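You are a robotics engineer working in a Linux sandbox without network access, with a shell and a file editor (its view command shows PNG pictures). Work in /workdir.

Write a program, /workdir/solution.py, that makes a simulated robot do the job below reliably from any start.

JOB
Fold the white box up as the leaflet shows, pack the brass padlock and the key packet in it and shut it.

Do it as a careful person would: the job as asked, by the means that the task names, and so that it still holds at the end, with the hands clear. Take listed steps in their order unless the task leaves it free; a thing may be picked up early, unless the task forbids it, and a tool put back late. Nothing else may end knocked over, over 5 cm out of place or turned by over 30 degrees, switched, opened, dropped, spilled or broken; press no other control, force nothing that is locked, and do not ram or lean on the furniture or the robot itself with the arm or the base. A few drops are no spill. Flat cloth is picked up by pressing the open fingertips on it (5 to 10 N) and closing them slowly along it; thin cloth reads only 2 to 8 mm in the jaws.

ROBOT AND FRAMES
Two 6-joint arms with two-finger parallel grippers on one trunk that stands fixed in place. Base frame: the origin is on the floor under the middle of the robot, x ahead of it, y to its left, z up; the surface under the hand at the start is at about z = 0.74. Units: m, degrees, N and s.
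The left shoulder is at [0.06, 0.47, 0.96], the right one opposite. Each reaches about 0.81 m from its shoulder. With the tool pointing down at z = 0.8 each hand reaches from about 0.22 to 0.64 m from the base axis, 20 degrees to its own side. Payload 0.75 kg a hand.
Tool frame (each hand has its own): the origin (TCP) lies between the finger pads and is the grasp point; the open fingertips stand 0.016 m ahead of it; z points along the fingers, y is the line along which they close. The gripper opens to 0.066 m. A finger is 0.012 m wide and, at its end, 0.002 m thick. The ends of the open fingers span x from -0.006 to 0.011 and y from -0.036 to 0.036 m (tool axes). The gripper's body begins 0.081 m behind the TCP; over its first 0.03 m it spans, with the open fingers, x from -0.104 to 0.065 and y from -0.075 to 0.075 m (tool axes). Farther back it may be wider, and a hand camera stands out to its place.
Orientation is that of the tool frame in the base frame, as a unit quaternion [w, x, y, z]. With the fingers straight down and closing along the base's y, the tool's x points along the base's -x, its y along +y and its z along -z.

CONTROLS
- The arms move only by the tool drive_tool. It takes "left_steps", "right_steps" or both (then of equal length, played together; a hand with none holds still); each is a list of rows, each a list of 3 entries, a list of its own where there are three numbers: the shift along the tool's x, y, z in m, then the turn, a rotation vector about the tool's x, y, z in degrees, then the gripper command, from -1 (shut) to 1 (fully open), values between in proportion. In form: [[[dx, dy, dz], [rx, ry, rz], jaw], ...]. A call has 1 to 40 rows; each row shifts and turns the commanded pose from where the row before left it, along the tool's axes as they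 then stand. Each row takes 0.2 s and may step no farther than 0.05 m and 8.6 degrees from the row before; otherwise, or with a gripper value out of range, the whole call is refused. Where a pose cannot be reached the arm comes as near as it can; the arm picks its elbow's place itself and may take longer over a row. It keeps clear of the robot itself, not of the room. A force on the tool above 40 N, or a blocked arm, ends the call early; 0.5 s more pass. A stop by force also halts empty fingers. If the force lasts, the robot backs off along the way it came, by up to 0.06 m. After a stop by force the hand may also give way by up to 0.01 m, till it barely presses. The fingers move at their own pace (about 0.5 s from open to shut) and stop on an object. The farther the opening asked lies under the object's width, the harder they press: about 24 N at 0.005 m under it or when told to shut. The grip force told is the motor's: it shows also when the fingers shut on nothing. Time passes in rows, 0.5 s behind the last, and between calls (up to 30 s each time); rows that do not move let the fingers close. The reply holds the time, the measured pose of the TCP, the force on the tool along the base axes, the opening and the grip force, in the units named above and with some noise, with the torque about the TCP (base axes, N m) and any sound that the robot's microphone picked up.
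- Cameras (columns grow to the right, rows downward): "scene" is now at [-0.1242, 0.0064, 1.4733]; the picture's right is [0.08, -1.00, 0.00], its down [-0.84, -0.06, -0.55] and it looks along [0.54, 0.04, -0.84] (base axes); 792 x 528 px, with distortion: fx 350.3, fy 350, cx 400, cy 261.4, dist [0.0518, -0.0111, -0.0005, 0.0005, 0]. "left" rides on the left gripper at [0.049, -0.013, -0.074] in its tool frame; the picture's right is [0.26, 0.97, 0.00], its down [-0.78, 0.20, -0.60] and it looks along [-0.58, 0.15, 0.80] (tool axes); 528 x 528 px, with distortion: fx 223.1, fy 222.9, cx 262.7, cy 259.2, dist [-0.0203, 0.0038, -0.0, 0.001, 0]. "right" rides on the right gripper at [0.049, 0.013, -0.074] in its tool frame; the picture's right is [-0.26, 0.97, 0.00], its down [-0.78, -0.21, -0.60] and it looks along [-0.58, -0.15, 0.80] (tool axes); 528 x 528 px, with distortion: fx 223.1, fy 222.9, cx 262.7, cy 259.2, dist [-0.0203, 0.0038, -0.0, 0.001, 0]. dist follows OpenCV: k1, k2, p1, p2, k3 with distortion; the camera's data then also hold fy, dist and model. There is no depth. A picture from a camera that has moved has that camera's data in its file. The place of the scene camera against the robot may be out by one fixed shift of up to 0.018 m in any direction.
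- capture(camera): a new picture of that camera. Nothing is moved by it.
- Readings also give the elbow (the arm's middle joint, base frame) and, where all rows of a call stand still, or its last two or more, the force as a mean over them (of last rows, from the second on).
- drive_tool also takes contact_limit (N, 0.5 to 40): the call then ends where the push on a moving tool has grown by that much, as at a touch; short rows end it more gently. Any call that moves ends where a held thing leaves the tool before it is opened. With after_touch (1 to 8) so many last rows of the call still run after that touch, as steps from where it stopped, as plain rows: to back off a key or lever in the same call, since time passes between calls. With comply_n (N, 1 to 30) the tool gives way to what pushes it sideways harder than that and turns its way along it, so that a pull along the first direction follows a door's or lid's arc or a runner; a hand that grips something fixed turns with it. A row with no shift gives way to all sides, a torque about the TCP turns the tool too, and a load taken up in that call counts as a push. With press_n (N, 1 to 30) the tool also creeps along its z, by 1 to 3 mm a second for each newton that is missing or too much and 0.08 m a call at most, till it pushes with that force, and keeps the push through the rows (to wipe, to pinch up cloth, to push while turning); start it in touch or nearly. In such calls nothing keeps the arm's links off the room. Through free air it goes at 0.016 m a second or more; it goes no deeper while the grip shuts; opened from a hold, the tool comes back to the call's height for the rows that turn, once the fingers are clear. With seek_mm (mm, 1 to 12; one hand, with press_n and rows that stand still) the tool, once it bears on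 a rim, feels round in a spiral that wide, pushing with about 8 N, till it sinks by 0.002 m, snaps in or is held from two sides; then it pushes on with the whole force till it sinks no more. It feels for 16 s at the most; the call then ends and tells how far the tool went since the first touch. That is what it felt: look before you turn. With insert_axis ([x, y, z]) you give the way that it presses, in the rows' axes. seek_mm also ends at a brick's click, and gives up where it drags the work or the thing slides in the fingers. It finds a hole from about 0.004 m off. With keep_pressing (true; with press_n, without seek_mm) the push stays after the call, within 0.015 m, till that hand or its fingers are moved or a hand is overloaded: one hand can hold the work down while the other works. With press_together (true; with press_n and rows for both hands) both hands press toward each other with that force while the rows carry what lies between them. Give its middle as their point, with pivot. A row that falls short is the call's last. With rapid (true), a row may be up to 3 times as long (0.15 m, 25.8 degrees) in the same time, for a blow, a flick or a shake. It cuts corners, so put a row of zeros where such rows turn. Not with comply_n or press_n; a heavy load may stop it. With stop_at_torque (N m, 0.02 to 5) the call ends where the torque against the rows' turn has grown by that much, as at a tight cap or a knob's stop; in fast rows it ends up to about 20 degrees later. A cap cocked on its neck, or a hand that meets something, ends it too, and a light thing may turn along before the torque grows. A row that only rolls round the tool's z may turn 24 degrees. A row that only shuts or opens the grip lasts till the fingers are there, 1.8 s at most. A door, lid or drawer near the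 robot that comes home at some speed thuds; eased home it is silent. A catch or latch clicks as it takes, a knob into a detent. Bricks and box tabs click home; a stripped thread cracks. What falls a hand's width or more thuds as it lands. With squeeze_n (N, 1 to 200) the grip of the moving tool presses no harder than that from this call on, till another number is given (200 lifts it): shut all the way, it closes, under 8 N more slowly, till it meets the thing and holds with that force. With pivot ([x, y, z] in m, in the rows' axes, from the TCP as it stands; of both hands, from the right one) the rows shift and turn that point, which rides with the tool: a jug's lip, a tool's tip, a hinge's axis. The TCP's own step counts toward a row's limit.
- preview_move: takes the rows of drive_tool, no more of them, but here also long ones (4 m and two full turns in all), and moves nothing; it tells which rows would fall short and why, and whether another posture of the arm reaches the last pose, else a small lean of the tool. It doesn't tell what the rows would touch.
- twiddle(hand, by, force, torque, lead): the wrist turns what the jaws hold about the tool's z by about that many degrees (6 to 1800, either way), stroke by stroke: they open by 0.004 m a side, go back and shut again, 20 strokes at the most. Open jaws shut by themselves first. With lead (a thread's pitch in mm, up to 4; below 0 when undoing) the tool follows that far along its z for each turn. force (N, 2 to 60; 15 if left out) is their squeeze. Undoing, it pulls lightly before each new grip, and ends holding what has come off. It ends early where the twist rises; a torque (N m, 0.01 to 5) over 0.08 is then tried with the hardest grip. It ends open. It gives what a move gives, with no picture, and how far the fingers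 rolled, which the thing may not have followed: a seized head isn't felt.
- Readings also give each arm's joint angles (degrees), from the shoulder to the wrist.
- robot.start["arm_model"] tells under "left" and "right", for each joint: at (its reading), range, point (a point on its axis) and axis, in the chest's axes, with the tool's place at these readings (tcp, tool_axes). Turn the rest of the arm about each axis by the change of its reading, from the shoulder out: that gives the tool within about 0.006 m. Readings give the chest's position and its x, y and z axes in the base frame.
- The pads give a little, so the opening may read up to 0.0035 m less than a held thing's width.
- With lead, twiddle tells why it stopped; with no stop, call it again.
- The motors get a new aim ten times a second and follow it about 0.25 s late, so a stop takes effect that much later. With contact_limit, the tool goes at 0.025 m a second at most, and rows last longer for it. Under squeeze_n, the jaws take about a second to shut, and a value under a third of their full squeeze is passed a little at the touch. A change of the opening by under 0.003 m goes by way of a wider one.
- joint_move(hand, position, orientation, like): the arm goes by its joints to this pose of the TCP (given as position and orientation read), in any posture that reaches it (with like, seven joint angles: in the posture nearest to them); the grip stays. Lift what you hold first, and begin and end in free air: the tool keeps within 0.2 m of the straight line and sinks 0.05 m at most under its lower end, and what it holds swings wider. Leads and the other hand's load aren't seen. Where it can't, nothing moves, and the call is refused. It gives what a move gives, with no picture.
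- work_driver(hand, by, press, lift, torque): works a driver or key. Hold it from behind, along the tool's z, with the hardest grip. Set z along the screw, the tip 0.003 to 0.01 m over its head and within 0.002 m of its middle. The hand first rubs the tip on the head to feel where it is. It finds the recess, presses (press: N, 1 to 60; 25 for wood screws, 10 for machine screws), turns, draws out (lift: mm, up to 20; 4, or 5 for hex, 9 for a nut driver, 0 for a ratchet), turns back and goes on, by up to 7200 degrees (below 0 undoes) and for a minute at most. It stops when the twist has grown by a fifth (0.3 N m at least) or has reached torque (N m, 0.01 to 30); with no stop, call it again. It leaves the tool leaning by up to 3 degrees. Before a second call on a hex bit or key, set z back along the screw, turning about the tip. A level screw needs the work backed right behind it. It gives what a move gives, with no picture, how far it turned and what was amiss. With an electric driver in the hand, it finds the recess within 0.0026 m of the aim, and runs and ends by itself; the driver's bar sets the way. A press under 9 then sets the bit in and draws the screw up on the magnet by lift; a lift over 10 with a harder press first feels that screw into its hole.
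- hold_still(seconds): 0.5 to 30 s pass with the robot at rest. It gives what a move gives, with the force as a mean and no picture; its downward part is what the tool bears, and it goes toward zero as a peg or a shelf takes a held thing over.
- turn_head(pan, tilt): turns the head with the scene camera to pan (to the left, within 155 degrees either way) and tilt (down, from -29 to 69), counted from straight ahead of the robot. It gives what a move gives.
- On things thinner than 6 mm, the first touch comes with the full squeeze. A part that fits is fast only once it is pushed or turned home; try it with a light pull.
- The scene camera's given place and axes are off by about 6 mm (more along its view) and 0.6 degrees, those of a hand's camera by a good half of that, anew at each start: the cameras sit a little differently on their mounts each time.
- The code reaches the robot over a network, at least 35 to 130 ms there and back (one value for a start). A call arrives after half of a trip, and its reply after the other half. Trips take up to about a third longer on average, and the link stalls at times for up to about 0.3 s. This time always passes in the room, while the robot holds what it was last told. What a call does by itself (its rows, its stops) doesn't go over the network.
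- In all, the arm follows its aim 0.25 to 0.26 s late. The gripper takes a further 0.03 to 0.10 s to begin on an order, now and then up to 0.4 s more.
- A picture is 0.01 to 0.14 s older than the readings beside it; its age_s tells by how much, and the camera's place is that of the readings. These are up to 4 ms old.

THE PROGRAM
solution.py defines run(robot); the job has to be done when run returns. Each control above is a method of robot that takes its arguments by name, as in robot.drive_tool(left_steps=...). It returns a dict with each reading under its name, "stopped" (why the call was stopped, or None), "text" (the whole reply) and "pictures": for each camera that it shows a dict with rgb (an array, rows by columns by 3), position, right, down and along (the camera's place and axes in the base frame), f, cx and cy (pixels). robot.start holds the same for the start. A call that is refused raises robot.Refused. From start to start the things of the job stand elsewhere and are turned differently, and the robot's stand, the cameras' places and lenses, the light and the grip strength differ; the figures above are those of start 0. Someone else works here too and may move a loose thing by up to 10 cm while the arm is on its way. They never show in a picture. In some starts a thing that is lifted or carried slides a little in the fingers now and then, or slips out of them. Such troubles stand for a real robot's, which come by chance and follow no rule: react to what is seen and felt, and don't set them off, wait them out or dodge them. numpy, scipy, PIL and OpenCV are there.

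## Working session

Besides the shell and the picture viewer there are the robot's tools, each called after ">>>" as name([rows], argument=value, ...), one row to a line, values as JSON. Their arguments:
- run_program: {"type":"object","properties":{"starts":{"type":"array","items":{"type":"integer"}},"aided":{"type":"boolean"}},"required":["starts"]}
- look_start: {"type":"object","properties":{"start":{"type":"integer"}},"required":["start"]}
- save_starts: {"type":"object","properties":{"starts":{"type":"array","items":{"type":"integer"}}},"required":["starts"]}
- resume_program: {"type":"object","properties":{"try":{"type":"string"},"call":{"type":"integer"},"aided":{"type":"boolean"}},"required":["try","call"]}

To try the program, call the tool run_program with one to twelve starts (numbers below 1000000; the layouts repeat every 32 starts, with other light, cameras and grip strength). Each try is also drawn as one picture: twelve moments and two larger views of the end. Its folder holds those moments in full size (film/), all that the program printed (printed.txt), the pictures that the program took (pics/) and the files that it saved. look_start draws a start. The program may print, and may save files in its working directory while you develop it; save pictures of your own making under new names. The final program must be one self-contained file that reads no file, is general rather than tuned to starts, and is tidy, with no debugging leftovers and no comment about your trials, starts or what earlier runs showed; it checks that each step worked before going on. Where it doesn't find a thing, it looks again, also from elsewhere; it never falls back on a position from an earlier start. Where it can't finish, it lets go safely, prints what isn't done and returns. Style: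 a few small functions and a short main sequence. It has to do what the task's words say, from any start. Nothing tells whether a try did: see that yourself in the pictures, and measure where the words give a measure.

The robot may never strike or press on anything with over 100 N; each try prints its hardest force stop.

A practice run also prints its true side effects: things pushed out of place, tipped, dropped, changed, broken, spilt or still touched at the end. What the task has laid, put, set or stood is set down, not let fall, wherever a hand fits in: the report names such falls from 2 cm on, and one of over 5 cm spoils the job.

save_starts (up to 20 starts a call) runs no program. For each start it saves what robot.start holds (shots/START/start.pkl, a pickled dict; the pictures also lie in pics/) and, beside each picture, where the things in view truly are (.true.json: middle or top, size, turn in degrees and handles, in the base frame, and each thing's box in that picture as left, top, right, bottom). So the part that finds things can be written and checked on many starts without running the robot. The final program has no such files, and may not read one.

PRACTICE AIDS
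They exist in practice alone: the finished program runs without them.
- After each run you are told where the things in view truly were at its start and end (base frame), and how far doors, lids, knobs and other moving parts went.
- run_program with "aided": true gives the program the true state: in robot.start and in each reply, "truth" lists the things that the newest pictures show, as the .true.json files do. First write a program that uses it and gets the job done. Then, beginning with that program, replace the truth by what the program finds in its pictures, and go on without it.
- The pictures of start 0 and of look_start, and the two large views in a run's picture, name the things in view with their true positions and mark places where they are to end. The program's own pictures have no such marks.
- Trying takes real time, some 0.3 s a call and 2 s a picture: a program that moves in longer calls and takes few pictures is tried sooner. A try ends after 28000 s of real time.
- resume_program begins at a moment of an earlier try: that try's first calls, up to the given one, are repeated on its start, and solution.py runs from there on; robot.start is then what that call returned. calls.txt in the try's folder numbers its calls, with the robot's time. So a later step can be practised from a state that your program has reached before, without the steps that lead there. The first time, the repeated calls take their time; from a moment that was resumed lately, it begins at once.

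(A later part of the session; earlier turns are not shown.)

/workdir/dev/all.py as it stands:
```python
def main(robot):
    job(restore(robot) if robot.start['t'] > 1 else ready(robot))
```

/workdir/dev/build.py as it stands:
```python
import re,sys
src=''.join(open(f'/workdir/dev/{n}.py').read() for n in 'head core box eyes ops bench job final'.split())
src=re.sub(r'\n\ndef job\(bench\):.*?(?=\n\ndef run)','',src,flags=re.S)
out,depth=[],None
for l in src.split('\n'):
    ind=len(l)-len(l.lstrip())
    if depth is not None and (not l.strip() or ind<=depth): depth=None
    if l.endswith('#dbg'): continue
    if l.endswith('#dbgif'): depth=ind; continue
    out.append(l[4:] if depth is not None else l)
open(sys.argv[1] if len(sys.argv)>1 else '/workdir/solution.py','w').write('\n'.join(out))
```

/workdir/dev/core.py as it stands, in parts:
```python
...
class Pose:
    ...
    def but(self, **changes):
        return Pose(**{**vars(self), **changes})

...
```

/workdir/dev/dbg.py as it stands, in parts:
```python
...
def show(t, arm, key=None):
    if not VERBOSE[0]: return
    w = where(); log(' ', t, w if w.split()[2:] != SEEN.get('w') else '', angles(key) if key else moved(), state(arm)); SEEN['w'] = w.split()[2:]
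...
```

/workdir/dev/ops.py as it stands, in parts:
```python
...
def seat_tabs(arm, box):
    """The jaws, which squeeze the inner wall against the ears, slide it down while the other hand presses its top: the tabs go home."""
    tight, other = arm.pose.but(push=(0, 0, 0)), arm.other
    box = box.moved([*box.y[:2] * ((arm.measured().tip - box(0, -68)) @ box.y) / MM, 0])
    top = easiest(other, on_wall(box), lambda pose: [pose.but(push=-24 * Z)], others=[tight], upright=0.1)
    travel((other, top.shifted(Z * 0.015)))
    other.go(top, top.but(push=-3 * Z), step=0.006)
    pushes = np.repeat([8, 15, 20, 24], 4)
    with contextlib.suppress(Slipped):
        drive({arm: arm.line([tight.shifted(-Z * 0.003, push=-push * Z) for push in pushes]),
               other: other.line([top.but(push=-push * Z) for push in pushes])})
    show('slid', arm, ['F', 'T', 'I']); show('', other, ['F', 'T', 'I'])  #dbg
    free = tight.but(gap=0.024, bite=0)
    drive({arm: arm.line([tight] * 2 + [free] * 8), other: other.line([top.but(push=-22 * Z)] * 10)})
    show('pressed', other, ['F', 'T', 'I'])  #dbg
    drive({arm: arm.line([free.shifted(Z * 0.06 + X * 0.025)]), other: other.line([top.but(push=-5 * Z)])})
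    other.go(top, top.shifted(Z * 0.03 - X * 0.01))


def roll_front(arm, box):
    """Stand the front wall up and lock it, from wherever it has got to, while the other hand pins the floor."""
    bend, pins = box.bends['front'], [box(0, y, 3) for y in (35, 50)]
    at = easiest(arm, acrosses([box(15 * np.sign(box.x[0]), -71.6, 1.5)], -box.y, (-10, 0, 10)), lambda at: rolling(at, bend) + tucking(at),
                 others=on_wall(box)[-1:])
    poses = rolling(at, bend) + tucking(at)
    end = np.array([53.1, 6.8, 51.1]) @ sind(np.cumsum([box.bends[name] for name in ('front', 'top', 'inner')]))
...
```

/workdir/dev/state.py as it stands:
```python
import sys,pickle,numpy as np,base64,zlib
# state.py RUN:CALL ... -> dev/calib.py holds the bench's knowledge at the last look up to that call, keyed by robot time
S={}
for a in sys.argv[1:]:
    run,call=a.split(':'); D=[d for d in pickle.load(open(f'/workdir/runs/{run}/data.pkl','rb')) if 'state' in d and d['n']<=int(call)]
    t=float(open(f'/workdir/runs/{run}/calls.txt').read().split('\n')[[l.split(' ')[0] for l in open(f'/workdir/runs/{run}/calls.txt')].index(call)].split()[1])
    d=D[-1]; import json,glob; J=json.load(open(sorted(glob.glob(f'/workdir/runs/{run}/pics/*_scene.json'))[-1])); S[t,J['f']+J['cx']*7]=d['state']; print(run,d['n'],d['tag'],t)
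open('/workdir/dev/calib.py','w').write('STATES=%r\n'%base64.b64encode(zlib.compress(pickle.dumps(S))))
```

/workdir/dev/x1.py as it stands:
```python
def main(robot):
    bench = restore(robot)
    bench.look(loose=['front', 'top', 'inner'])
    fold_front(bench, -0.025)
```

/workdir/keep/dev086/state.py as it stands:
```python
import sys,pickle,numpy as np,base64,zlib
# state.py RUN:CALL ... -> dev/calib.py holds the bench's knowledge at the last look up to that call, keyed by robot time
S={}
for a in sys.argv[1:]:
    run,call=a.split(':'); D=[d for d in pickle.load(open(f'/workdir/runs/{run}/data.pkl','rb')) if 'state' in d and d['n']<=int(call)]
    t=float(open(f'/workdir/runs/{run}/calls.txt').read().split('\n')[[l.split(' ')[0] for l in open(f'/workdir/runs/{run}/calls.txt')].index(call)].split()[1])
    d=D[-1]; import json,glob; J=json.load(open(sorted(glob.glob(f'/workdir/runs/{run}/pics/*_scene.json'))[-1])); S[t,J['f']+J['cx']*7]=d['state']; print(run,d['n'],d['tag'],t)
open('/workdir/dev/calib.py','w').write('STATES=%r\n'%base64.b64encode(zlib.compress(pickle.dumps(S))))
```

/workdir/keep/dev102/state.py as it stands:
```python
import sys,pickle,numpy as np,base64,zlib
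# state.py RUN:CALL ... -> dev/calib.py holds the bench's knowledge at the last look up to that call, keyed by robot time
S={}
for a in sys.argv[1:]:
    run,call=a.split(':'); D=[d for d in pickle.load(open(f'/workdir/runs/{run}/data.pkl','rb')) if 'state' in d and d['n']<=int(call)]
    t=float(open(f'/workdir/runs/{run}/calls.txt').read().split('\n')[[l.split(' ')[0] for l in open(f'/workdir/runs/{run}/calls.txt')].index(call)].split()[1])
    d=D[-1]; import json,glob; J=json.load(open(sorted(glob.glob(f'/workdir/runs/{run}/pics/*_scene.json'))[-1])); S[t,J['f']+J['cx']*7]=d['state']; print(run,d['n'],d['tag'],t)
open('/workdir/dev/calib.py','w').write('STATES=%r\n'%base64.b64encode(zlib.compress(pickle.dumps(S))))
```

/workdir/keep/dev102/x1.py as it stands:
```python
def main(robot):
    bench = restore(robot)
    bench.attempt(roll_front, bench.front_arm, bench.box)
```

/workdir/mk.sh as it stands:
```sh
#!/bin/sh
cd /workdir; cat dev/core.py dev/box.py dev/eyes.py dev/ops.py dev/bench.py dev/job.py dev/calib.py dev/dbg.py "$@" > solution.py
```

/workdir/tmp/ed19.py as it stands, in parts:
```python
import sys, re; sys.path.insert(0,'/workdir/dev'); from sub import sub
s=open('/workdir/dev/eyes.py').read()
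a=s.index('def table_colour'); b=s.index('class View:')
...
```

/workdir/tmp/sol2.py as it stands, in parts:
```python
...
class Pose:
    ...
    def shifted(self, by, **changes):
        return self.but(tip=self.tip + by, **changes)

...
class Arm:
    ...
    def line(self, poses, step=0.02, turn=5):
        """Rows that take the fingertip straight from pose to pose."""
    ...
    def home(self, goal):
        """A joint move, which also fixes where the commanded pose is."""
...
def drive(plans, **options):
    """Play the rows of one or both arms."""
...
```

```bash
cd /workdir && cat > tmp/ed20.py <<'EOF'
import sys; sys.path.insert(0,'/workdir/dev'); from sub import sub
sub('ops.py', '''    """The jaws, which squeeze the inner wall against the ears, slide it down while the other hand presses its top: the tabs go home."""
''', '''    """The jaws, which squeeze the inner wall against the ears, slide it down while the other hand presses its top: the tabs go home.

    If they have not clicked by the end of the slide, it is made once more."""
''')
sub('ops.py', '''    pushes = np.repeat([8, 15, 20, 24], 4)
    with contextlib.suppress(Slipped):
        drive({arm: arm.line([tight.shifted(-Z * 0.003, push=-push * Z) for push in pushes]),
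               other: other.line([top.but(push=-push * Z) for push in pushes])})
    show('slid', arm, ['F', 'T', 'I']); show('', other, ['F', 'T', 'I'])  #dbg
    free = tight.but(gap=0.024, bite=0)
    drive({arm: arm.line([tight] * 2 + [free] * 8), other: other.line([top.but(push=-22 * Z)] * 10)})
    show('pressed', other, ['F', 'T', 'I'])  #dbg
''', '''    free = tight.but(gap=0.024, bite=0)
    for shutting in (0, 7):
        pushes = np.repeat([1, 8, 15, 20, 24], [shutting, 4, 4, 4, 4])
        with contextlib.suppress(Slipped):
            drive({arm: arm.line([tight.shifted(-Z * 0.003, push=-push * Z) for push in pushes]),
                   other: other.line([top.but(push=-max(push, 8) * Z) for push in pushes])})
        show('slid', arm, ['F', 'T', 'I']); show('', other, ['F', 'T', 'I'])  #dbg
        clicked = arm.clicks
        drive({arm: arm.line([tight] * 2 + [free] * 8), other: other.line([top.but(push=-22 * Z)] * 10)})
        show('pressed', other, ['F', 'T', 'I'])  #dbg
        if clicked:
            break
''')
EOF
python3 tmp/ed20.py; grep -B3 -A16 -m1 "^front" runs/101_start117/log.txt | cut -c1-150;  grep -B2 -m1 "^front" runs/101_start112/log.txt | cut -c1-100; grep "^look#23" runs/111_start16/log.txt | cut -c1-50
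```

```text
fold_ear ('ear', -1, -1)
  pinched t338 box 382 -18 178  lf=160 l e[1 1 1] r[0 0 0] F[-7  6  3] g17.6/1
look#200 0.90 t346 box 383 -18 178  d[0 0] -0.6 lf=92(-0) 
front
  F16 >17@13 off 1 1st(-2 T=19 I=16) 2nd(-3 T=25) T=39 [35. 42.] held - [35. 42.] F[-11.  19.   8.]
  creased t373 box 384 -18 178  T=17 I=5 l e[2 1 2] r[0 0 0] F[-6  4  6] g0.0/23
  over  F=88.8 T=36.5 I=13.2 l e[-1 -2  4] r[0 0 0] F[-5  6  6] g56.4/0
  tight  F=90.0 T=70.6 I=109.6 l e[2 1 2] r[0 0 0] F[ 3 -1 -5] g8.2/32
  slid t395 box 377 -25 178  F=90.4 T=74.6 I=105.7 l e[-5 -7  5] r[-1  0  0] F[ 4 -9 30] g8.2/33
    F=90.4 T=74.6 I=105.7 r e[-11   6  -1] r[0 1 1] F[ 1  5 21] g0.1/23
  pressed t398 box 379 -24 179  F=90.5 T=75.8 I=103.2 r e[-11   6  -1] r[0 1 1] F[ 1  9 21] g0.1/24
look#225 0.94 t405 box 379 -28 180  d[0 0] -0.7 F=90(+1) T=77(-38) I=102(-48) 
front
  creased t415 box 378 -27 180  rb=94 l e[-1 -1  1] r[0 0 0] F[ 1 -3  3] g49.9/0
  over  - l e[-1 -1  1] r[0 0 0] F[ 0 -1  3] g49.9/0
  tight t420 box 379 -27 179 tilt1 F=89.7 T=78.7 I=101.7 l e[ 0  1 -6] r[0 0 0] F[ 16 -18 -12] g8.2/34
  ! 432.5 heard: click, click
  slid t432 box 378 -27 181  F=90.3 T=83.1 I=97.5 l e[-1  2 -5] r[0 0 1] F[-2  1 21] g8.2/34
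    F=90.3 T=83.1 I=97.5 r e[ 0 -2 -2] r[0 0 0] F[ 3  9 22] g0.0/26
  pressed t436 box 379 -24 182  F=90.5 T=93.5 I=85.7 r e[-1 -2 -3] r[0 1 0] F[ 1 -2 21] g0.0/25
  pinched t326 box 383 -21 180  lf=161 l e[ 0 -1  0] r[0 0 0] F[0 1 3] g17.4/0
look#185 0.91 t335 box 383 -21 180  d[0 0] -0.3 lf=92(+0) 
front
look#232 0.87 t431 box 385 -26 180  d[0 1] 0.7 R=8
look#236 0.80 t436 box 385 -26 180  d[0 1] 0.8 T=2
```

```bash
cd /workdir && python3 dev/state.py 111_start16:236 && ./mk.sh dev/x1.py
```

```text
111_start16 236 look 436.0
```

>>> resume_program(try="111_start16", call=236, aided=true)

```text
start 16: the program ran to its end; ended at 492 s after 29 calls; force stops 1, the hardest at 43 N; side effects: none; picture: runs/112_start16/film.png
truly, at the start (base frame, m): white box middle [0.379, -0.054, 0.741], turned 176.0 degrees; brass padlock middle [0.349, 0.253, 0.748], turned 178.0 degrees; white box inside top [0.379, -0.056, 0.743], turned 176.0 degrees; key packet middle [0.455, 0.24, 0.748], turned -109.0 degrees; white box back wall middle [0.372, -0.152, 0.741], turned to -0.0 degrees (shut 90.0, open 0.0); white box right back ear middle [0.259, -0.143, 0.741], turned to 0.0 degrees (shut 90.0, open 0.0); white box right side middle [0.266, -0.046, 0.741], turned to -0.0 degrees (shut 90.0, open 0.0); white box lid middle [0.365, -0.245, 0.741], turned to -0.0 degrees (shut 90.0, open 0.0); white box right lid wing middle [0.263, -0.241, 0.741], turned to 0.0 degrees (shut 90.0, open 0.0); white box left back ear middle [0.485, -0.16, 0.741], turned to 0.0 degrees (shut 90.0, open 0.0); white box front wall middle [0.386, 0.044, 0.741], turned to -0.0 degrees (shut 90.0, open 0.0); white box left side middle [0.492, -0.063, 0.741],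 turned to -0.0 degrees (shut 90.0, open 0.0); white box inner wall middle [0.39, 0.103, 0.741], turned to -0.0 degrees (shut 90.0, open 0.0); white box right front ear middle [0.273, 0.051, 0.741], turned to -0.0 degrees (shut 90.0, open 0.0); white box wall top middle [0.388, 0.074, 0.741], turned to -0.0 degrees (shut 90.0, open 0.0); white box left lid wing middle [0.467, -0.256, 0.741], turned to 0.0 degrees (shut 90.0, open 0.0)
truly, at the end (base frame, m): white box middle [0.384, -0.024, 0.742], turned -178.0 degrees; brass padlock middle [0.349, 0.253, 0.748], turned 178.0 degrees; white box inside top [0.384, -0.026, 0.743], turned -178.0 degrees; key packet middle [0.488, 0.278, 0.748], turned 179.0 degrees; white box wall top middle [0.382, 0.044, 0.795], turned to 84.6 degrees (shut 90.0, open 0.0); white box inner wall middle [0.382, 0.04, 0.769], turned to 94.6 degrees (shut 90.0, open 0.0); white box left side middle [0.471, -0.021, 0.768], turned to 89.6 degrees (shut 90.0, open 0.0); white box front wall middle [0.382, 0.048, 0.768], turned to 89.5 degrees (shut 90.0, open 0.0); white box left front ear middle [0.439, 0.046, 0.768], turned to 89.6 degrees (shut 90.0, open 0.0); white box left back ear middle [0.444, -0.09, 0.768], turned to 90.5 degrees (shut 90.0, open 0.0); white box lid middle [0.391, -0.215, 0.742], turned to 0.1 degrees (shut 90.0, open 0.0); white box right back ear middle [0.329, -0.093, 0.768], turned to 92.7 degrees (shut 90.0, open 0.0); white box lid flap middle [0.394, -0.304, 0.742], turned to 0.0 degrees (shut 90.0, open 0.0); white box right side middle [0.298, -0.027, 0.768], turned to 89.7 degrees (shut 90.0, open 0.0); white box left lid wing middle [0.493, -0.215, 0.742], turned to 0.1 degrees (shut 90.0, open 0.0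); white box back wall middle [0.388, -0.122, 0.742], turned to -0.1 degrees (shut 90.0, open 0.0)
truly, parts that move: white box back wall turns from 90 (shut) to 0 (open) degrees: -0 at the start, -0.9 to 0.3 on the way, -0.1 at the end; white box right back ear turns from 90 (shut) to 0 (open) degrees: 0 at the start, -63.3 to 162.7 on the way, 92.7 at the end; white box right side turns from 90 (shut) to 0 (open) degrees: -0 at the start, -0 to 156.7 on the way, 89.7 at the end; white box lid turns from 90 (shut) to 0 (open) degrees: -0 at the start, -0.2 to 0.1 on the way, 0.1 at the end; white box right lid wing turns from 90 (shut) to 0 (open) degrees: 0 at the start, 0 to 0.2 on the way, 0.2 at the end; white box left back ear turns from 90 (shut) to 0 (open) degrees: 0 at the start, -39.4 to 159.4 on the way, 90.5 at the end; white box front wall turns from 90 (shut) to 0 (open) degrees: -0 at the start, -0.1 to 91 on the way, 89.5 at the end; white box left side turns from 90 (shut) to 0 (open) degrees: -0 at the start, -0 to 150.9 on the way, 89.6 at the end
END t491 box 384 -24 182  R=90 L=90 rf=90 lf=90 rb=93 lb=90 F=90 T=85 I=95
```

```bash
cd /workdir && cat $(ls -d runs/*_start16 | tail -1)/log.txt | cut -c1-170
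```

```text
look#7 0.80 t439 box 385 -26 180  d[0 1] 0.8 R=88(-0) L=88(-0) rf=92(+0) lf=93(-0) rb=93(+1) lb=91(+1) F=48(-3) T=21(+91) I=25(+67) 
look#11 0.81 t441 box 385 -26 180  d[0 1] 0.8 T=21(+95) I=25(+57) 
front
  creased t450 box 386 -25 180  - l e[0 1 0] r[0 0 0] F[1 0 4] g66.2/0
  over  F=90 l e[-1  0  1] r[0 0 0] F[-9 11  6] g66.2/0
  tight t459 box 386 -24 181  F=90.5 T=57.7 I=121.7 l e[ 0  1 -6] r[0 0 0] F[ 11 -11 -11] g7.8/33
  slid t472 box 383 -27 181  F=90.3 T=63.0 I=116.8 l e[-3 -1 -4] r[0 0 0] F[ 0 -2 23] g7.8/33
    F=90.3 T=63.0 I=116.8 r e[ 2 -1 -1] r[ 1  1 -1] F[ 1 -3 26] g0.0/23
  pressed t475 box 384 -25 182  F=90.1 T=72.6 I=98.5 r e[ 2 -2 -1] r[ 1  1 -1] F[ 1  2 24] g0.0/23
  slid  F=90.3 T=78.8 I=101.7 l e[0 2 2] r[0 0 1] F[-11  12  29] g8.0/33
    F=90.3 T=78.8 I=101.7 r e[ 2 -3 -2] r[ 0  1 -1] F[ 1 -2 24] g0.0/23
  ! 484.2 heard: click, click
  pressed t484 box 384 -24 182  F=90.2 T=83.1 I=96.1 r e[ 2 -2 -3] r[ 0  1 -1] F[ 1 -2 23] g0.0/23
look#29 0.93 t491 box 384 -24 182  d[0 0] 0.6 R=90(-1) rf=90(+3) lf=90(+4) F=90(-3) T=85(+3) I=95(-3) 
END t491 box 384 -24 182  R=90 L=90 rf=90 lf=90 rb=93 lb=90 F=90 T=85 I=95
```

```bash
cd /workdir && python3 - <<'EOF'
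import sys; sys.path.insert(0,'/workdir/dev'); from sub import sub
sub('ops.py','for shutting in (0, 7):','for shutting in (0, 7, 7):')
sub('ops.py','If they have not clicked by the end of the slide, it is made once more.','If they have not clicked by the end of the slide, it is made again.')
EOF
./mk.sh dev/all.py && (TAG=e OMP_NUM_THREADS=1 timeout 500 python3 dev/mock.py 0 10 2>&1 | tail -4 | cut -c1-200); python3 dev/build.py && python3 -c "import solution" && (python3 -m pyflakes solution.py 2>/dev/null; grep -n "dbg\|log(\|show(\|BRIEF\|PLAN\|NOTE" solution.py); cp solution.py keep/final113.py; rm -rf keep/dev113; cp -r dev keep/dev113; sed -n '/^def seat_tabs/,/^def on_flap/p' solution.py
```

```text
 0 ok t689  
10 ok t734 fold_earFf r leaflet 2 
472:    redness = np.log(seen[:, 0] / seen[:, 2])
488:        red, yellow = np.moveaxis(-np.diff(np.log(rgb)), 2, 0)
def seat_tabs(arm, box):
    """The jaws, which squeeze the inner wall against the ears, slide it down while the other hand presses its top: the tabs go home.

    If they have not clicked by the end of the slide, it is made again."""
    tight, other = arm.pose.but(push=(0, 0, 0)), arm.other
    box = box.moved([*box.y[:2] * ((arm.measured().tip - box(0, -68)) @ box.y) / MM, 0])
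    top = easiest(other, on_wall(box), lambda pose: [pose.but(push=-24 * Z)], others=[tight], upright=0.1)
    travel((other, top.shifted(Z * 0.015)))
    other.go(top, top.but(push=-3 * Z), step=0.006)
    free = tight.but(gap=0.024, bite=0)
    for shutting in (0, 7, 7):
        pushes = np.repeat([1, 8, 15, 20, 24], [shutting, 4, 4, 4, 4])
        with contextlib.suppress(Slipped):
            drive({arm: arm.line([tight.shifted(-Z * 0.003, push=-push * Z) for push in pushes]),
                   other: other.line([top.but(push=-max(push, 8) * Z) for push in pushes])})
        clicked = arm.clicks
        drive({arm: arm.line([tight] * 2 + [free] * 8), other: other.line([top.but(push=-22 * Z)] * 10)})
        if clicked:
            break
    drive({arm: arm.line([free.shifted(Z * 0.06 + X * 0.025)]), other: other.line([top.but(push=-5 * Z)])})
    other.go(top, top.shifted(Z * 0.03 - X * 0.01))


def roll_front(arm, box):
    """Stand the front wall up and lock it, from wherever it has got to, while the other hand pins the floor."""
    bend, pins = box.bends['front'], [box(0, y, 3) for y in (35, 50)]
    at = easiest(arm, acrosses([box(15 * np.sign(box.x[0]), -71.6, 1.5)], -box.y, (-10, 0, 10)), lambda at: rolling(at, bend) + tucking(at),
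                 others=on_wall(box)[-1:])
    poses = rolling(at, bend) + tucking(at)
    end = np.array([53.1, 6.8, 51.1]) @ sind(np.cumsum([box.bends[name] for name in ('front', 'top', 'inner')]))
    if bend < 20 and end < 22:
        crease(arm, box, atand(end, 58), [box(0, -124.7, 1.5)], -box.y, [6.8, 51.1], 170, 64, pins, 0, 0.5)
        travel((arm, poses[0]))
    else:
        hold_down(arm.other, pinning(arm.other, pins, box.rims(), poses), poses[0])
    braced(arm, poses[:max(1, len(poses) - 11)], 0.01, 16)
    for way in (poses[-11:] + poses[-1:] * 4, retucking(at, 8), retucking(at, 6)):
        sliding(arm, way)
        if arm.opening < 0.002:
            raise Trouble('the jaws missed the front wall')
        if arm.opening < 0.012:
            return seat_tabs(arm, box)
    raise Trouble('the inner wall did not go down')


def on_flap(at, crease, slope, along=23, off=1.5, push=(0, 0)):
```

>>> run_program(starts=[144,145,146,147,148,149,150,151])

```text
start 144: the program ran to its end; ended at 743 s after 369 calls; force stops 0; side effects: none; picture: runs/113_start144/film.png
truly, at the start (base frame, m): white box middle [0.379, -0.054, 0.741], turned 176.0 degrees; brass padlock middle [0.349, 0.253, 0.748], turned 178.0 degrees; white box inside top [0.379, -0.056, 0.743], turned 176.0 degrees; key packet middle [0.455, 0.24, 0.748], turned -109.0 degrees; white box right side middle [0.266, -0.046, 0.741], turned to -0.0 degrees (shut 90.0, open 0.0); white box back wall middle [0.372, -0.152, 0.741], turned to -0.0 degrees (shut 90.0, open 0.0); white box right back ear middle [0.259, -0.143, 0.741], turned to 0.0 degrees (shut 90.0, open 0.0); white box front wall middle [0.386, 0.044, 0.741], turned to -0.0 degrees (shut 90.0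, open 0.0); white box right front ear middle [0.273, 0.051, 0.741], turned to -0.0 degrees (shut 90.0, open 0.0); white box wall top middle [0.388, 0.074, 0.741], turned to -0.0 degrees (shut 90.0, open 0.0); white box left side middle [0.492, -0.063, 0.741], turned to -0.0 degrees (shut 90.0, open 0.0); white box left back ear middle [0.485, -0.16, 0.741], turned to 0.0 degrees (shut 90.0, open 0.0); white box inner wall middle [0.39, 0.103, 0.741], turned to -0.0 degrees (shut 90.0, open 0.0); white box lid middle [0.365, -0.245, 0.741], turned to -0.0 degrees (shut 90.0, open 0.0); white box left front ear middle [0.499, 0.035, 0.741], turned to -0.0 degrees (shut 90.0, open 0.0); white box right lid wing middle [0.263, -0.241, 0.741], turned to 0.0 degrees (shut 90.0, open 0.0)
truly, at the end (base frame, m): lever key middle [0.316, 0.627, 0.781], turned -90.0 degrees; lock cover middle [0.413, 0.763, 0.747], turned -93.0 degrees; deadbolt middle [0.314, 0.793, 0.749], turned -86.0 degrees; white box wall top middle [0.384, 0.108, 0.794], turned to 93.7 degrees (shut 90.0, open 0.0); white box front wall middle [0.384, 0.111, 0.768], turned to 89.5 degrees (shut 90.0, open 0.0)
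truly, parts that move: white box right side turns from 90 (shut) to 0 (open) degrees: -0 at the start, -0 to 156.7 on the way, 90.2 at the end; white box back wall turns from 90 (shut) to 0 (open) degrees: -0 at the start, -0.9 to 90.5 on the way, 87.7 at the end; white box right back ear turns from 90 (shut) to 0 (open) degrees: 0 at the start, -61.9 to 162 on the way, 89.5 at the end; white box front wall turns from 90 (shut) to 0 (open) degrees: -0 at the start, -0.1 to 90.5 on the way, 89.5 at the end; white box right front ear turns from 90 (shut) to 0 (open) degrees: -0 at the start, -65 to 159.1 on the way, 89.6 at the end; white box wall top turns from 90 (shut) to 0 (open) degrees: -0 at the start, -0 to 97.3 on the way, 93.7 at the end; white box left side turns from 90 (shut) to 0 (open) degrees: -0 at the start, -0 to 151.6 on the way, 90.2 at the end; white box left back ear turns from 90 (shut) to 0 (open) degrees: 0 at the start, -41.8 to 162.5 on the way, 89.5 at the end

start 145: the program ran to its end; ended at 766 s after 411 calls; force stops 0; side effects: none; picture: runs/113_start145/film.png
truly, at the start (base frame, m): white box middle [0.418, -0.183, 0.741], turned 177.0 degrees; brass padlock middle [0.689, 0.16, 0.748], turned -19.0 degrees; white box inside top [0.418, -0.184, 0.743], turned 177.0 degrees; key packet middle [0.468, 0.241, 0.748], turned 75.0 degrees; cover screw middle [0.413, 0.633, 0.765], turned 90.0 degrees; lever key middle [0.415, 0.577, 0.781], turned -90.0 degrees; deadbolt middle [0.414, 0.743, 0.749], turned -86.0 degrees; white box right front ear middle [0.31, -0.08, 0.741], turned to -0.0 degrees (shut 90.0, open 0.0); white box right side middle [0.305, -0.178, 0.741], turned to -0.0 degrees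 (shut 90.0, open 0.0); white box front wall middle [0.423, -0.084, 0.741], turned to -0.0 degrees (shut 90.0, open 0.0); white box wall top middle [0.424, -0.055, 0.741], turned to -0.0 degrees (shut 90.0, open 0.0); keyhole curtain middle [0.476, 0.822, 0.749], turned -65.0 degrees; white box inner wall middle [0.426, -0.025, 0.741], turned to -0.0 degrees (shut 90.0, open 0.0); lock cover middle [0.513, 0.713, 0.747], turned -93.0 degrees; white box right back ear middle [0.301, -0.275, 0.741], turned to 0.0 degrees (shut 90.0, open 0.0); white box back wall middle [0.414, -0.281, 0.741], turned to -0.0 degrees (shut 90.0, open 0.0)
truly, at the end (base frame, m): lever key middle [0.415, 0.577, 0.781], turned -90.0 degrees; deadbolt middle [0.414, 0.743, 0.749], turned -86.0 degrees; lock cover middle [0.513, 0.713, 0.747], turned -93.0 degrees; white box wall top middle [0.406, 0.106, 0.794], turned to 94.0 degrees (shut 90.0, open 0.0); white box front wall middle [0.406, 0.109, 0.768], turned to 89.5 degrees (shut 90.0, open 0.0)
truly, parts that move: white box right front ear turns from 90 (shut) to 0 (open) degrees: -0 at the start, -56.4 to 158.9 on the way, 89.6 at the end; white box right side turns from 90 (shut) to 0 (open) degrees: -0 at the start, -0 to 154.4 on the way, 90.1 at the end; white box front wall turns from 90 (shut) to 0 (open) degrees: -0 at the start, -0.1 to 90.5 on the way, 89.5 at the end; white box wall top turns from 90 (shut) to 0 (open) degrees: -0 at the start, -0 to 94.5 on the way, 94 at the end; white box inner wall turns from 90 (shut) to 0 (open) degrees: -0 at the start, -0 to 109.7 on the way, 85.2 at the end; white box right back ear turns from 90 (shut) to 0 (open) degrees: 0 at the start, -56.3 to 160.6 on the way, 89.5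 at the end; white box back wall turns from 90 (shut) to 0 (open) degrees: -0 at the start, -0.6 to 90.5 on the way, 87.7 at the end; white box left front ear turns from 90 (shut) to 0 (open) degrees: -0 at the start, -45.1 to 159.8 on the way, 89.6 at the end

start 146: the program ran to its end; ended at 805 s after 441 calls; force stops 1, the hardest at 40 N; side effects: none; picture: runs/113_start146/film.png
truly, at the start (base frame, m): white box middle [0.413, -0.08, 0.741], turned 154.0 degrees; brass padlock middle [0.347, 0.101, 0.748], turned -130.0 degrees; white box inside top [0.412, -0.081, 0.743], turned 154.0 degrees; key packet middle [0.604, 0.136, 0.748], turned -129.0 degrees; deadbolt middle [0.364, 0.693, 0.749], turned -86.0 degrees; white box right back ear middle [0.269, -0.119, 0.741], turned to 0.0 degrees (shut 90.0, open 0.0); white box back wall middle [0.37, -0.168, 0.741], turned to -0.0 degrees (shut 90.0, open 0.0); cover screw middle [0.363, 0.583, 0.765], turned 90.0 degrees; keyhole curtain middle [0.426, 0.772, 0.749], turned -65.0 degrees; white box right side middle [0.311, -0.031, 0.741], turned to -0.0 degrees (shut 90.0, open 0.0); white box right lid wing middle [0.236, -0.211, 0.741], turned to 0.0 degrees (shut 90.0, open 0.0); white box lid middle [0.33, -0.252, 0.741], turned to -0.0 degrees (shut 90.0, open 0.0); cover screw middle [0.363, 0.557, 0.765], turned 90.0 degrees; lever key middle [0.365, 0.527, 0.781], turned -90.0 degrees; lock cover middle [0.463, 0.663, 0.747], turned -93.0 degrees; lock case middle [0.403, 0.898, 0.76], turned -90.0 degrees
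truly, at the end (base frame, m): lever key middle [0.365, 0.527, 0.781], turned -90.0 degrees; lock cover middle [0.463, 0.663, 0.747], turned -93.0 degrees; deadbolt middle [0.364, 0.693, 0.749], turned -86.0 degrees; keyhole curtain middle [0.426, 0.772, 0.749], turned -65.0 degrees; yellow screwdriver middle [0.563, 0.698, 0.755], turned -88.0 degrees; white box wall top middle [0.387, 0.103, 0.794], turned to 93.9 degrees (shut 90.0, open 0.0); white box front wall middle [0.387, 0.107, 0.768], turned to 89.5 degrees (shut 90.0, open 0.0); white box inner wall middle [0.387, 0.1, 0.768], turned to 85.3 degrees (shut 90.0, open 0.0)
truly, parts that move: white box right back ear turns from 90 (shut) to 0 (open) degrees: 0 at the start, -62.1 to 160.3 on the way, 89.5 at the end; white box back wall turns from 90 (shut) to 0 (open) degrees: -0 at the start, -0.7 to 90.6 on the way, 87.7 at the end; white box right side turns from 90 (shut) to 0 (open) degrees: -0 at the start, -0 to 155.8 on the way, 90.8 at the end; white box right lid wing turns from 90 (shut) to 0 (open) degrees: 0 at the start, 0 to 163.8 on the way, 95 at the end; white box lid turns from 90 (shut) to 0 (open) degrees: -0 at the start, -0.6 to 93.8 on the way, 93.8 at the end; white box left back ear turns from 90 (shut) to 0 (open) degrees: 0 at the start, -38.7 to 160.1 on the way, 89.5 at the end; white box left lid wing turns from 90 (shut) to 0 (open) degrees: 0 at the start, 0 to 164.3 on the way, 95.6 at the end; white box left side turns from 90 (shut) to 0 (open) degrees: -0 at the start, -0 to 150.8 on the way, 90.6 at the end

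start 147: the program ran to its end; ended at 735 s after 403 calls; force stops 0; side effects: none; picture: runs/113_start147/film.png
truly, at the start (base frame, m): white box middle [0.34, -0.151, 0.741], turned -173.0 degrees; brass padlock middle [0.532, 0.08, 0.748], turned 4.0 degrees; white box inside top [0.34, -0.152, 0.743], turned -173.0 degrees; key packet middle [0.4, 0.183, 0.748], turned 118.0 degrees; white box front wall middle [0.328, -0.053, 0.741], turned to -0.0 degrees (shut 90.0, open 0.0); white box right side middle [0.227, -0.164, 0.741], turned to -0.0 degrees (shut 90.0, open 0.0); white box back wall middle [0.351, -0.248, 0.741], turned to -0.0 degrees (shut 90.0, open 0.0); white box wall top middle [0.325, -0.023, 0.741], turned to -0.0 degrees (shut 90.0, open 0.0); white box left side middle [0.452, -0.138, 0.741], turned to -0.0 degrees (shut 90.0, open 0.0); white box right front ear middle [0.216, -0.067, 0.741], turned to -0.0 degrees (shut 90.0, open 0.0); white box right back ear middle [0.239, -0.261, 0.741], turned to 0.0 degrees (shut 90.0, open 0.0); white box inner wall middle [0.322, 0.006, 0.741], turned to -0.0 degrees (shut 90.0, open 0.0); white box left front ear middle [0.441, -0.041, 0.741], turned to -0.0 degrees (shut 90.0, open 0.0); white box left back ear middle [0.463, -0.235, 0.741], turned to 0.0 degrees (shut 90.0, open 0.0); white box lid middle [0.362, -0.341, 0.741], turned to -0.0 degrees (shut 90.0, open 0.0); white box right lid wing middle [0.261, -0.356, 0.741], turned to 0.0 degrees (shut 90.0, open 0.0)
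truly, at the end (base frame, m): lever key middle [0.316, 0.527, 0.781], turned -90.0 degrees; lock cover middle [0.413, 0.663, 0.747], turned -93.0 degrees; deadbolt middle [0.314, 0.693, 0.749], turned -86.0 degrees; keyhole curtain middle [0.376, 0.772, 0.749], turned -65.0 degrees; yellow screwdriver middle [0.513, 0.698, 0.755], turned -88.0 degrees; white box wall top middle [0.392, 0.107, 0.794], turned to 94.6 degrees (shut 90.0, open 0.0); white box front wall middle [0.392, 0.111, 0.768], turned to 89.5 degrees (shut 90.0, open 0.0); white box inner wall middle [0.392, 0.103, 0.768], turned to 84.7 degrees (shut 90.0, open 0.0); stock carton middle [0.7, 0.46, 0.785], turned -95.0 degrees; white box lid flap middle [0.392, 0.099, 0.768], turned to 85.6 degrees (shut 90.0, open 0.0)
truly, parts that move: white box front wall turns from 90 (shut) to 0 (open) degrees: -0 at the start, -0.1 to 90.5 on the way, 89.5 at the end; white box right side turns from 90 (shut) to 0 (open) degrees: -0 at the start, -0 to 157.5 on the way, 90.2 at the end; white box back wall turns from 90 (shut) to 0 (open) degrees: -0 at the start, -1 to 90.6 on the way, 87.7 at the end; white box wall top turns from 90 (shut) to 0 (open) degrees: -0 at the start, -0 to 94.8 on the way, 94.6 at the end; white box left side turns from 90 (shut) to 0 (open) degrees: -0 at the start, -0 to 151.2 on the way, 90.1 at the end; white box right front ear turns from 90 (shut) to 0 (open) degrees: -0 at the start, -67.6 to 160.2 on the way, 89.6 at the end; white box right back ear turns from 90 (shut) to 0 (open) degrees: 0 at the start, -63.8 to 165.6 on the way, 89.5 at the end; white box inner wall turns from 90 (shut) to 0 (open) degrees: -0 at the start, -0 to 111.1 on the way, 84.7 at the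 end

start 148: the program ran to its end; ended at 719 s after 375 calls; force stops 0; side effects: none; picture: runs/113_start148/film.png
truly, at the start (base frame, m): white box middle [0.399, 0.023, 0.741], turned 164.0 degrees; brass padlock middle [0.59, 0.288, 0.748], turned -133.0 degrees; white box inside top [0.398, 0.022, 0.743], turned 164.0 degrees; key packet middle [0.344, 0.291, 0.748], turned -25.0 degrees; white box right back ear middle [0.263, -0.04, 0.741], turned to 0.0 degrees (shut 90.0, open 0.0); white box right side middle [0.29, 0.054, 0.741], turned to -0.0 degrees (shut 90.0, open 0.0); white box back wall middle [0.372, -0.071, 0.741], turned to -0.0 degrees (shut 90.0, open 0.0); white box right lid wing middle [0.248, -0.136, 0.741], turned to 0.0 degrees (shut 90.0, open 0.0); white box right front ear middle [0.317, 0.148, 0.741], turned to -0.0 degrees (shut 90.0, open 0.0); white box lid middle [0.347, -0.161, 0.741], turned to -0.0 degrees (shut 90.0, open 0.0); white box front wall middle [0.425, 0.118, 0.741], turned to -0.0 degrees (shut 90.0, open 0.0); white box wall top middle [0.434, 0.147, 0.741], turned to -0.0 degrees (shut 90.0, open 0.0); white box left back ear middle [0.481, -0.101, 0.741], turned to 0.0 degrees (shut 90.0, open 0.0); white box left side middle [0.508, -0.007, 0.741], turned to -0.0 degrees (shut 90.0, open 0.0); white box inner wall middle [0.442, 0.175, 0.741], turned to -0.0 degrees (shut 90.0, open 0.0); white box left lid wing middle [0.444, -0.191, 0.741], turned to 0.0 degrees (shut 90.0, open 0.0)
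truly, at the end (base frame, m): lever key middle [0.366, 0.677, 0.781], turned -90.0 degrees; cover screw middle [0.363, 0.707, 0.765], turned 90.0 degrees; cover screw middle [0.363, 0.733, 0.765], turned 90.0 degrees; white box wall top middle [0.389, 0.108, 0.794], turned to 93.1 degrees (shut 90.0, open 0.0); white box front wall middle [0.389, 0.111, 0.768], turned to 89.5 degrees (shut 90.0, open 0.0); lock cover middle [0.463, 0.813, 0.747], turned -93.0 degrees; white box inner wall middle [0.388, 0.104, 0.768], turned to 86.1 degrees (shut 90.0, open 0.0)
truly, parts that move: white box right back ear turns from 90 (shut) to 0 (open) degrees: 0 at the start, -72.4 to 160.5 on the way, 89.5 at the end; white box right side turns from 90 (shut) to 0 (open) degrees: -0 at the start, -0 to 159.1 on the way, 90.1 at the end; white box back wall turns from 90 (shut) to 0 (open) degrees: -0 at the start, -0.7 to 90.6 on the way, 87.7 at the end; white box right lid wing turns from 90 (shut) to 0 (open) degrees: 0 at the start, 0 to 159.6 on the way, 93.1 at the end; white box right front ear turns from 90 (shut) to 0 (open) degrees: -0 at the start, -72.5 to 161 on the way, 89.6 at the end; white box lid turns from 90 (shut) to 0 (open) degrees: -0 at the start, -0.4 to 93.4 on the way, 93.4 at the end; white box front wall turns from 90 (shut) to 0 (open) degrees: -0 at the start, -0.1 to 90.4 on the way, 89.5 at the end; white box wall top turns from 90 (shut) to 0 (open) degrees: -0 at the start, -0.4 to 94.3 on the way, 93.1 at the end

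start 149: the program ran to its end; ended at 754 s after 394 calls; force stops 0; side effects: none; picture: runs/113_start149/film.png
truly, at the start (base frame, m): white box middle [0.421, -0.107, 0.741], turned 168.0 degrees; brass padlock middle [0.319, 0.169, 0.748], turned -52.0 degrees; white box inside top [0.421, -0.109, 0.743], turned 168.0 degrees; key packet middle [0.491, 0.233, 0.748], turned 107.0 degrees; white box back wall middle [0.401, -0.203, 0.741], turned to -0.0 degrees (shut 90.0, open 0.0); white box right side middle [0.311, -0.084, 0.741], turned to -0.0 degrees (shut 90.0, open 0.0); white box right back ear middle [0.291, -0.18, 0.741], turned to 0.0 degrees (shut 90.0, open 0.0); white box left side middle [0.532, -0.13, 0.741], turned to -0.0 degrees (shut 90.0, open 0.0); white box front wall middle [0.441, -0.011, 0.741], turned to -0.0 degrees (shut 90.0, open 0.0); white box left back ear middle [0.512, -0.226, 0.741], turned to 0.0 degrees (shut 90.0, open 0.0); white box lid middle [0.382, -0.294, 0.741], turned to -0.0 degrees (shut 90.0, open 0.0); white box right front ear middle [0.331, 0.011, 0.741], turned to -0.0 degrees (shut 90.0, open 0.0); white box wall top middle [0.448, 0.018, 0.741], turned to -0.0 degrees (shut 90.0, open 0.0); white box right lid wing middle [0.282, -0.277, 0.741], turned to 0.0 degrees (shut 90.0, open 0.0); white box left front ear middle [0.552, -0.035, 0.741], turned to -0.0 degrees (shut 90.0, open 0.0); white box inner wall middle [0.454, 0.047, 0.741], turned to -0.0 degrees (shut 90.0, open 0.0)
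truly, at the end (base frame, m): lever key middle [0.316, 0.577, 0.781], turned -90.0 degrees; cover screw middle [0.313, 0.607, 0.765], turned 90.0 degrees; cover screw middle [0.313, 0.633, 0.765], turned 90.0 degrees; lock cover middle [0.413, 0.713, 0.747], turned -93.0 degrees; deadbolt middle [0.314, 0.743, 0.749], turned -86.0 degrees; yellow screwdriver middle [0.513, 0.748, 0.755], turned -88.0 degrees; keyhole curtain middle [0.376, 0.822, 0.749], turned -65.0 degrees; white box wall top middle [0.392, 0.11, 0.795], turned to 90.3 degrees (shut 90.0, open 0.0); white box front wall middle [0.392, 0.113, 0.768], turned to 89.5 degrees (shut 90.0, open 0.0)
truly, parts that move: white box back wall turns from 90 (shut) to 0 (open) degrees: -0 at the start, -0.7 to 90.5 on the way, 87.7 at the end; white box right side turns from 90 (shut) to 0 (open) degrees: -0 at the start, -0 to 156.2 on the way, 91 at the end; white box right back ear turns from 90 (shut) to 0 (open) degrees: 0 at the start, -61.1 to 160.7 on the way, 89.5 at the end; white box left side turns from 90 (shut) to 0 (open) degrees: -0 at the start, -0 to 150.2 on the way, 90.4 at the end; white box front wall turns from 90 (shut) to 0 (open) degrees: -0 at the start, -0 to 90.5 on the way, 89.5 at the end; white box left back ear turns from 90 (shut) to 0 (open) degrees: 0 at the start, -38 to 161.8 on the way, 89.5 at the end; white box lid turns from 90 (shut) to 0 (open) degrees: -0 at the start, -0.6 to 92.9 on the way, 92.9 at the end; white box right front ear turns from 90 (shut) to 0 (open) degrees: -0 at the start, -63 to 162.5 on the way, 89.6 at the end

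start 150: the program ran to its end; ended at 730 s after 410 calls; force stops 0; side effects: none; picture: runs/113_start150/film.png
truly, at the start (base frame, m): white box middle [0.371, -0.062, 0.741], turned 179.0 degrees; brass padlock middle [0.292, 0.152, 0.748], turned 163.0 degrees; white box inside top [0.371, -0.064, 0.743], turned 179.0 degrees; key packet middle [0.486, 0.163, 0.748], turned 175.0 degrees; white box right side middle [0.258, -0.06, 0.741], turned to -0.0 degrees (shut 90.0, open 0.0); white box front wall middle [0.374, 0.036, 0.741], turned to -0.0 degrees (shut 90.0, open 0.0); white box back wall middle [0.369, -0.161, 0.741], turned to -0.0 degrees (shut 90.0, open 0.0); white box wall top middle [0.374, 0.066, 0.741], turned to -0.0 degrees (shut 90.0, open 0.0); white box right front ear middle [0.261, 0.038, 0.741], turned to -0.0 degrees (shut 90.0, open 0.0); white box right back ear middle [0.256, -0.157, 0.741], turned to 0.0 degrees (shut 90.0, open 0.0); white box left side middle [0.484, -0.065, 0.741], turned to -0.0 degrees (shut 90.0, open 0.0); white box inner wall middle [0.375, 0.095, 0.741], turned to -0.0 degrees (shut 90.0, open 0.0); white box left front ear middle [0.487, 0.032, 0.741], turned to -0.0 degrees (shut 90.0, open 0.0); white box left back ear middle [0.482, -0.163, 0.741], turned to 0.0 degrees (shut 90.0, open 0.0); white box lid middle [0.366, -0.254, 0.741], turned to -0.0 degrees (shut 90.0, open 0.0); white box right lid wing middle [0.264, -0.254, 0.741], turned to 0.0 degrees (shut 90.0, open 0.0)
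truly, at the end (base frame, m): lever key middle [0.315, 0.577, 0.781], turned -90.0 degrees; cover screw middle [0.313, 0.607, 0.765], turned 90.0 degrees; cover screw middle [0.313, 0.633, 0.765], turned 90.0 degrees; lock cover middle [0.413, 0.713, 0.747], turned -93.0 degrees; deadbolt middle [0.314, 0.743, 0.749], turned -86.0 degrees; yellow screwdriver middle [0.513, 0.748, 0.755], turned -88.0 degrees; keyhole curtain middle [0.376, 0.822, 0.749], turned -65.0 degrees; white box wall top middle [0.385, 0.109, 0.794], turned to 93.8 degrees (shut 90.0, open 0.0); white box front wall middle [0.385, 0.112, 0.768], turned to 89.5 degrees (shut 90.0, open 0.0); white box inner wall middle [0.385, 0.105, 0.768], turned to 85.4 degrees (shut 90.0, open 0.0)
truly, parts that move: white box right side turns from 90 (shut) to 0 (open) degrees: -0 at the start, -0 to 157.4 on the way, 89.9 at the end; white box front wall turns from 90 (shut) to 0 (open) degrees: -0 at the start, -0.1 to 90.5 on the way, 89.5 at the end; white box back wall turns from 90 (shut) to 0 (open) degrees: -0 at the start, -0.5 to 90.5 on the way, 87.7 at the end; white box wall top turns from 90 (shut) to 0 (open) degrees: -0 at the start, -0.1 to 94.4 on the way, 93.8 at the end; white box right front ear turns from 90 (shut) to 0 (open) degrees: -0 at the start, -67.1 to 160 on the way, 89.6 at the end; white box right back ear turns from 90 (shut) to 0 (open) degrees: 0 at the start, -63 to 160.8 on the way, 89.5 at the end; white box left side turns from 90 (shut) to 0 (open) degrees: -0 at the start, -0 to 150.1 on the way, 89.9 at the end; white box inner wall turns from 90 (shut) to 0 (open) degrees: -0 at the start, -0.1 to 109.1 on the way, 85.4 at the end

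start 151: the program ran to its end; ended at 738 s after 393 calls; force stops 0; side effects: none; picture: runs/113_start151/film.png
truly, at the start (base frame, m): white box middle [0.424, -0.049, 0.741], turned -173.0 degrees; brass padlock middle [0.382, 0.335, 0.748], turned -17.0 degrees; white box inside top [0.424, -0.051, 0.743], turned -173.0 degrees; key packet middle [0.422, 0.204, 0.748], turned -35.0 degrees; white box inner wall middle [0.406, 0.107, 0.741], turned to -0.0 degrees (shut 90.0, open 0.0); white box right side middle [0.312, -0.063, 0.741], turned to -0.0 degrees (shut 90.0, open 0.0); white box wall top middle [0.409, 0.078, 0.741], turned to -0.0 degrees (shut 90.0, open 0.0); white box right front ear middle [0.3, 0.034, 0.741], turned to -0.0 degrees (shut 90.0, open 0.0); white box right back ear middle [0.323, -0.159, 0.741], turned to 0.0 degrees (shut 90.0, open 0.0); white box front wall middle [0.413, 0.048, 0.741], turned to -0.0 degrees (shut 90.0, open 0.0); white box back wall middle [0.435, -0.147, 0.741], turned to -0.0 degrees (shut 90.0, open 0.0); white box left front ear middle [0.525, 0.061, 0.741], turned to -0.0 degrees (shut 90.0, open 0.0); white box right lid wing middle [0.345, -0.254, 0.741], turned to 0.0 degrees (shut 90.0, open 0.0); white box lid middle [0.446, -0.239, 0.741], turned to -0.0 degrees (shut 90.0, open 0.0); lever key middle [0.366, 0.627, 0.781], turned -90.0 degrees; white box left side middle [0.536, -0.036, 0.741], turned to -0.0 degrees (shut 90.0, open 0.0)
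truly, at the end (base frame, m): lever key middle [0.366, 0.627, 0.781], turned -90.0 degrees; lock cover middle [0.463, 0.763, 0.747], turned -93.0 degrees; deadbolt middle [0.364, 0.793, 0.749], turned -86.0 degrees; white box wall top middle [0.379, 0.103, 0.794], turned to 94.0 degrees (shut 90.0, open 0.0); white box front wall middle [0.379, 0.107, 0.768], turned to 89.5 degrees (shut 90.0, open 0.0); white box inner wall middle [0.379, 0.1, 0.768], turned to 85.2 degrees (shut 90.0, open 0.0)
truly, parts that move: white box inner wall turns from 90 (shut) to 0 (open) degrees: -0 at the start, -0 to 110 on the way, 85.2 at the end; white box right side turns from 90 (shut) to 0 (open) degrees: -0 at the start, -0 to 147.4 on the way, 89.8 at the end; white box wall top turns from 90 (shut) to 0 (open) degrees: -0 at the start, -0 to 94.3 on the way, 94 at the end; white box right front ear turns from 90 (shut) to 0 (open) degrees: -0 at the start, -31.2 to 158.5 on the way, 89.6 at the end; white box right back ear turns from 90 (shut) to 0 (open) degrees: 0 at the start, -31.1 to 161.2 on the way, 89.5 at the end; white box front wall turns from 90 (shut) to 0 (open) degrees: -0 at the start, -0.1 to 90.5 on the way, 89.5 at the end; white box back wall turns from 90 (shut) to 0 (open) degrees: -0 at the start, -0.6 to 90.5 on the way, 87.7 at the end; white box left front ear turns from 90 (shut) to 0 (open) degrees: -0 at the start, -44.6 to 160.3 on the way, 89.6 at the end
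```

```bash
cd /workdir; cmp solution.py keep/final113.py && echo same; cat runs/113_*/printed.txt; cat > tmp/ends.py <<'EOF'
import sys,glob,json,numpy as np
from PIL import Image, ImageDraw
ds=sorted(d for a in sys.argv[1:] for d in glob.glob(f'/workdir/runs/{a}'))
W,H=400,280; out=Image.new('RGB',(W*4,H*((len(ds)+1)//2)))
num=lambda f:int(f.split('/')[-1].split('_')[0])
for i,d in enumerate(ds):
    cam='right' if int(d.split('start')[-1])%32 in (3,10) else 'left'
    looks=[n for n in sorted(map(num,glob.glob(f'{d}/pics/*_scene.png'))) if glob.glob(f'{d}/pics/{n+1:03d}_left.png') and glob.glob(f'{d}/pics/{n+2:03d}_right.png')]
    for k,n in enumerate(looks[-2:]):
        im=Image.open(f'{d}/pics/{n+1+(cam=="right"):03d}_{cam}.png').convert('RGB').crop((64,20,464,300)); ImageDraw.Draw(im).text((4,4),f'{d.split("/")[-1]} #{n}',fill='blue')
        out.paste(im,(((i%2)*2+k)*W,(i//2)*H))
out.save('/workdir/tmp/a.png')
EOF
python3 tmp/ends.py '113_*'; grep -h -i "stop\|reach" runs/113_*/calls.txt | head; tail -3 runs/113_start146/calls.txt
```

```text
same
439 797.9 s capture
440 798.0 s capture
441 804.7 s drive_tool
```

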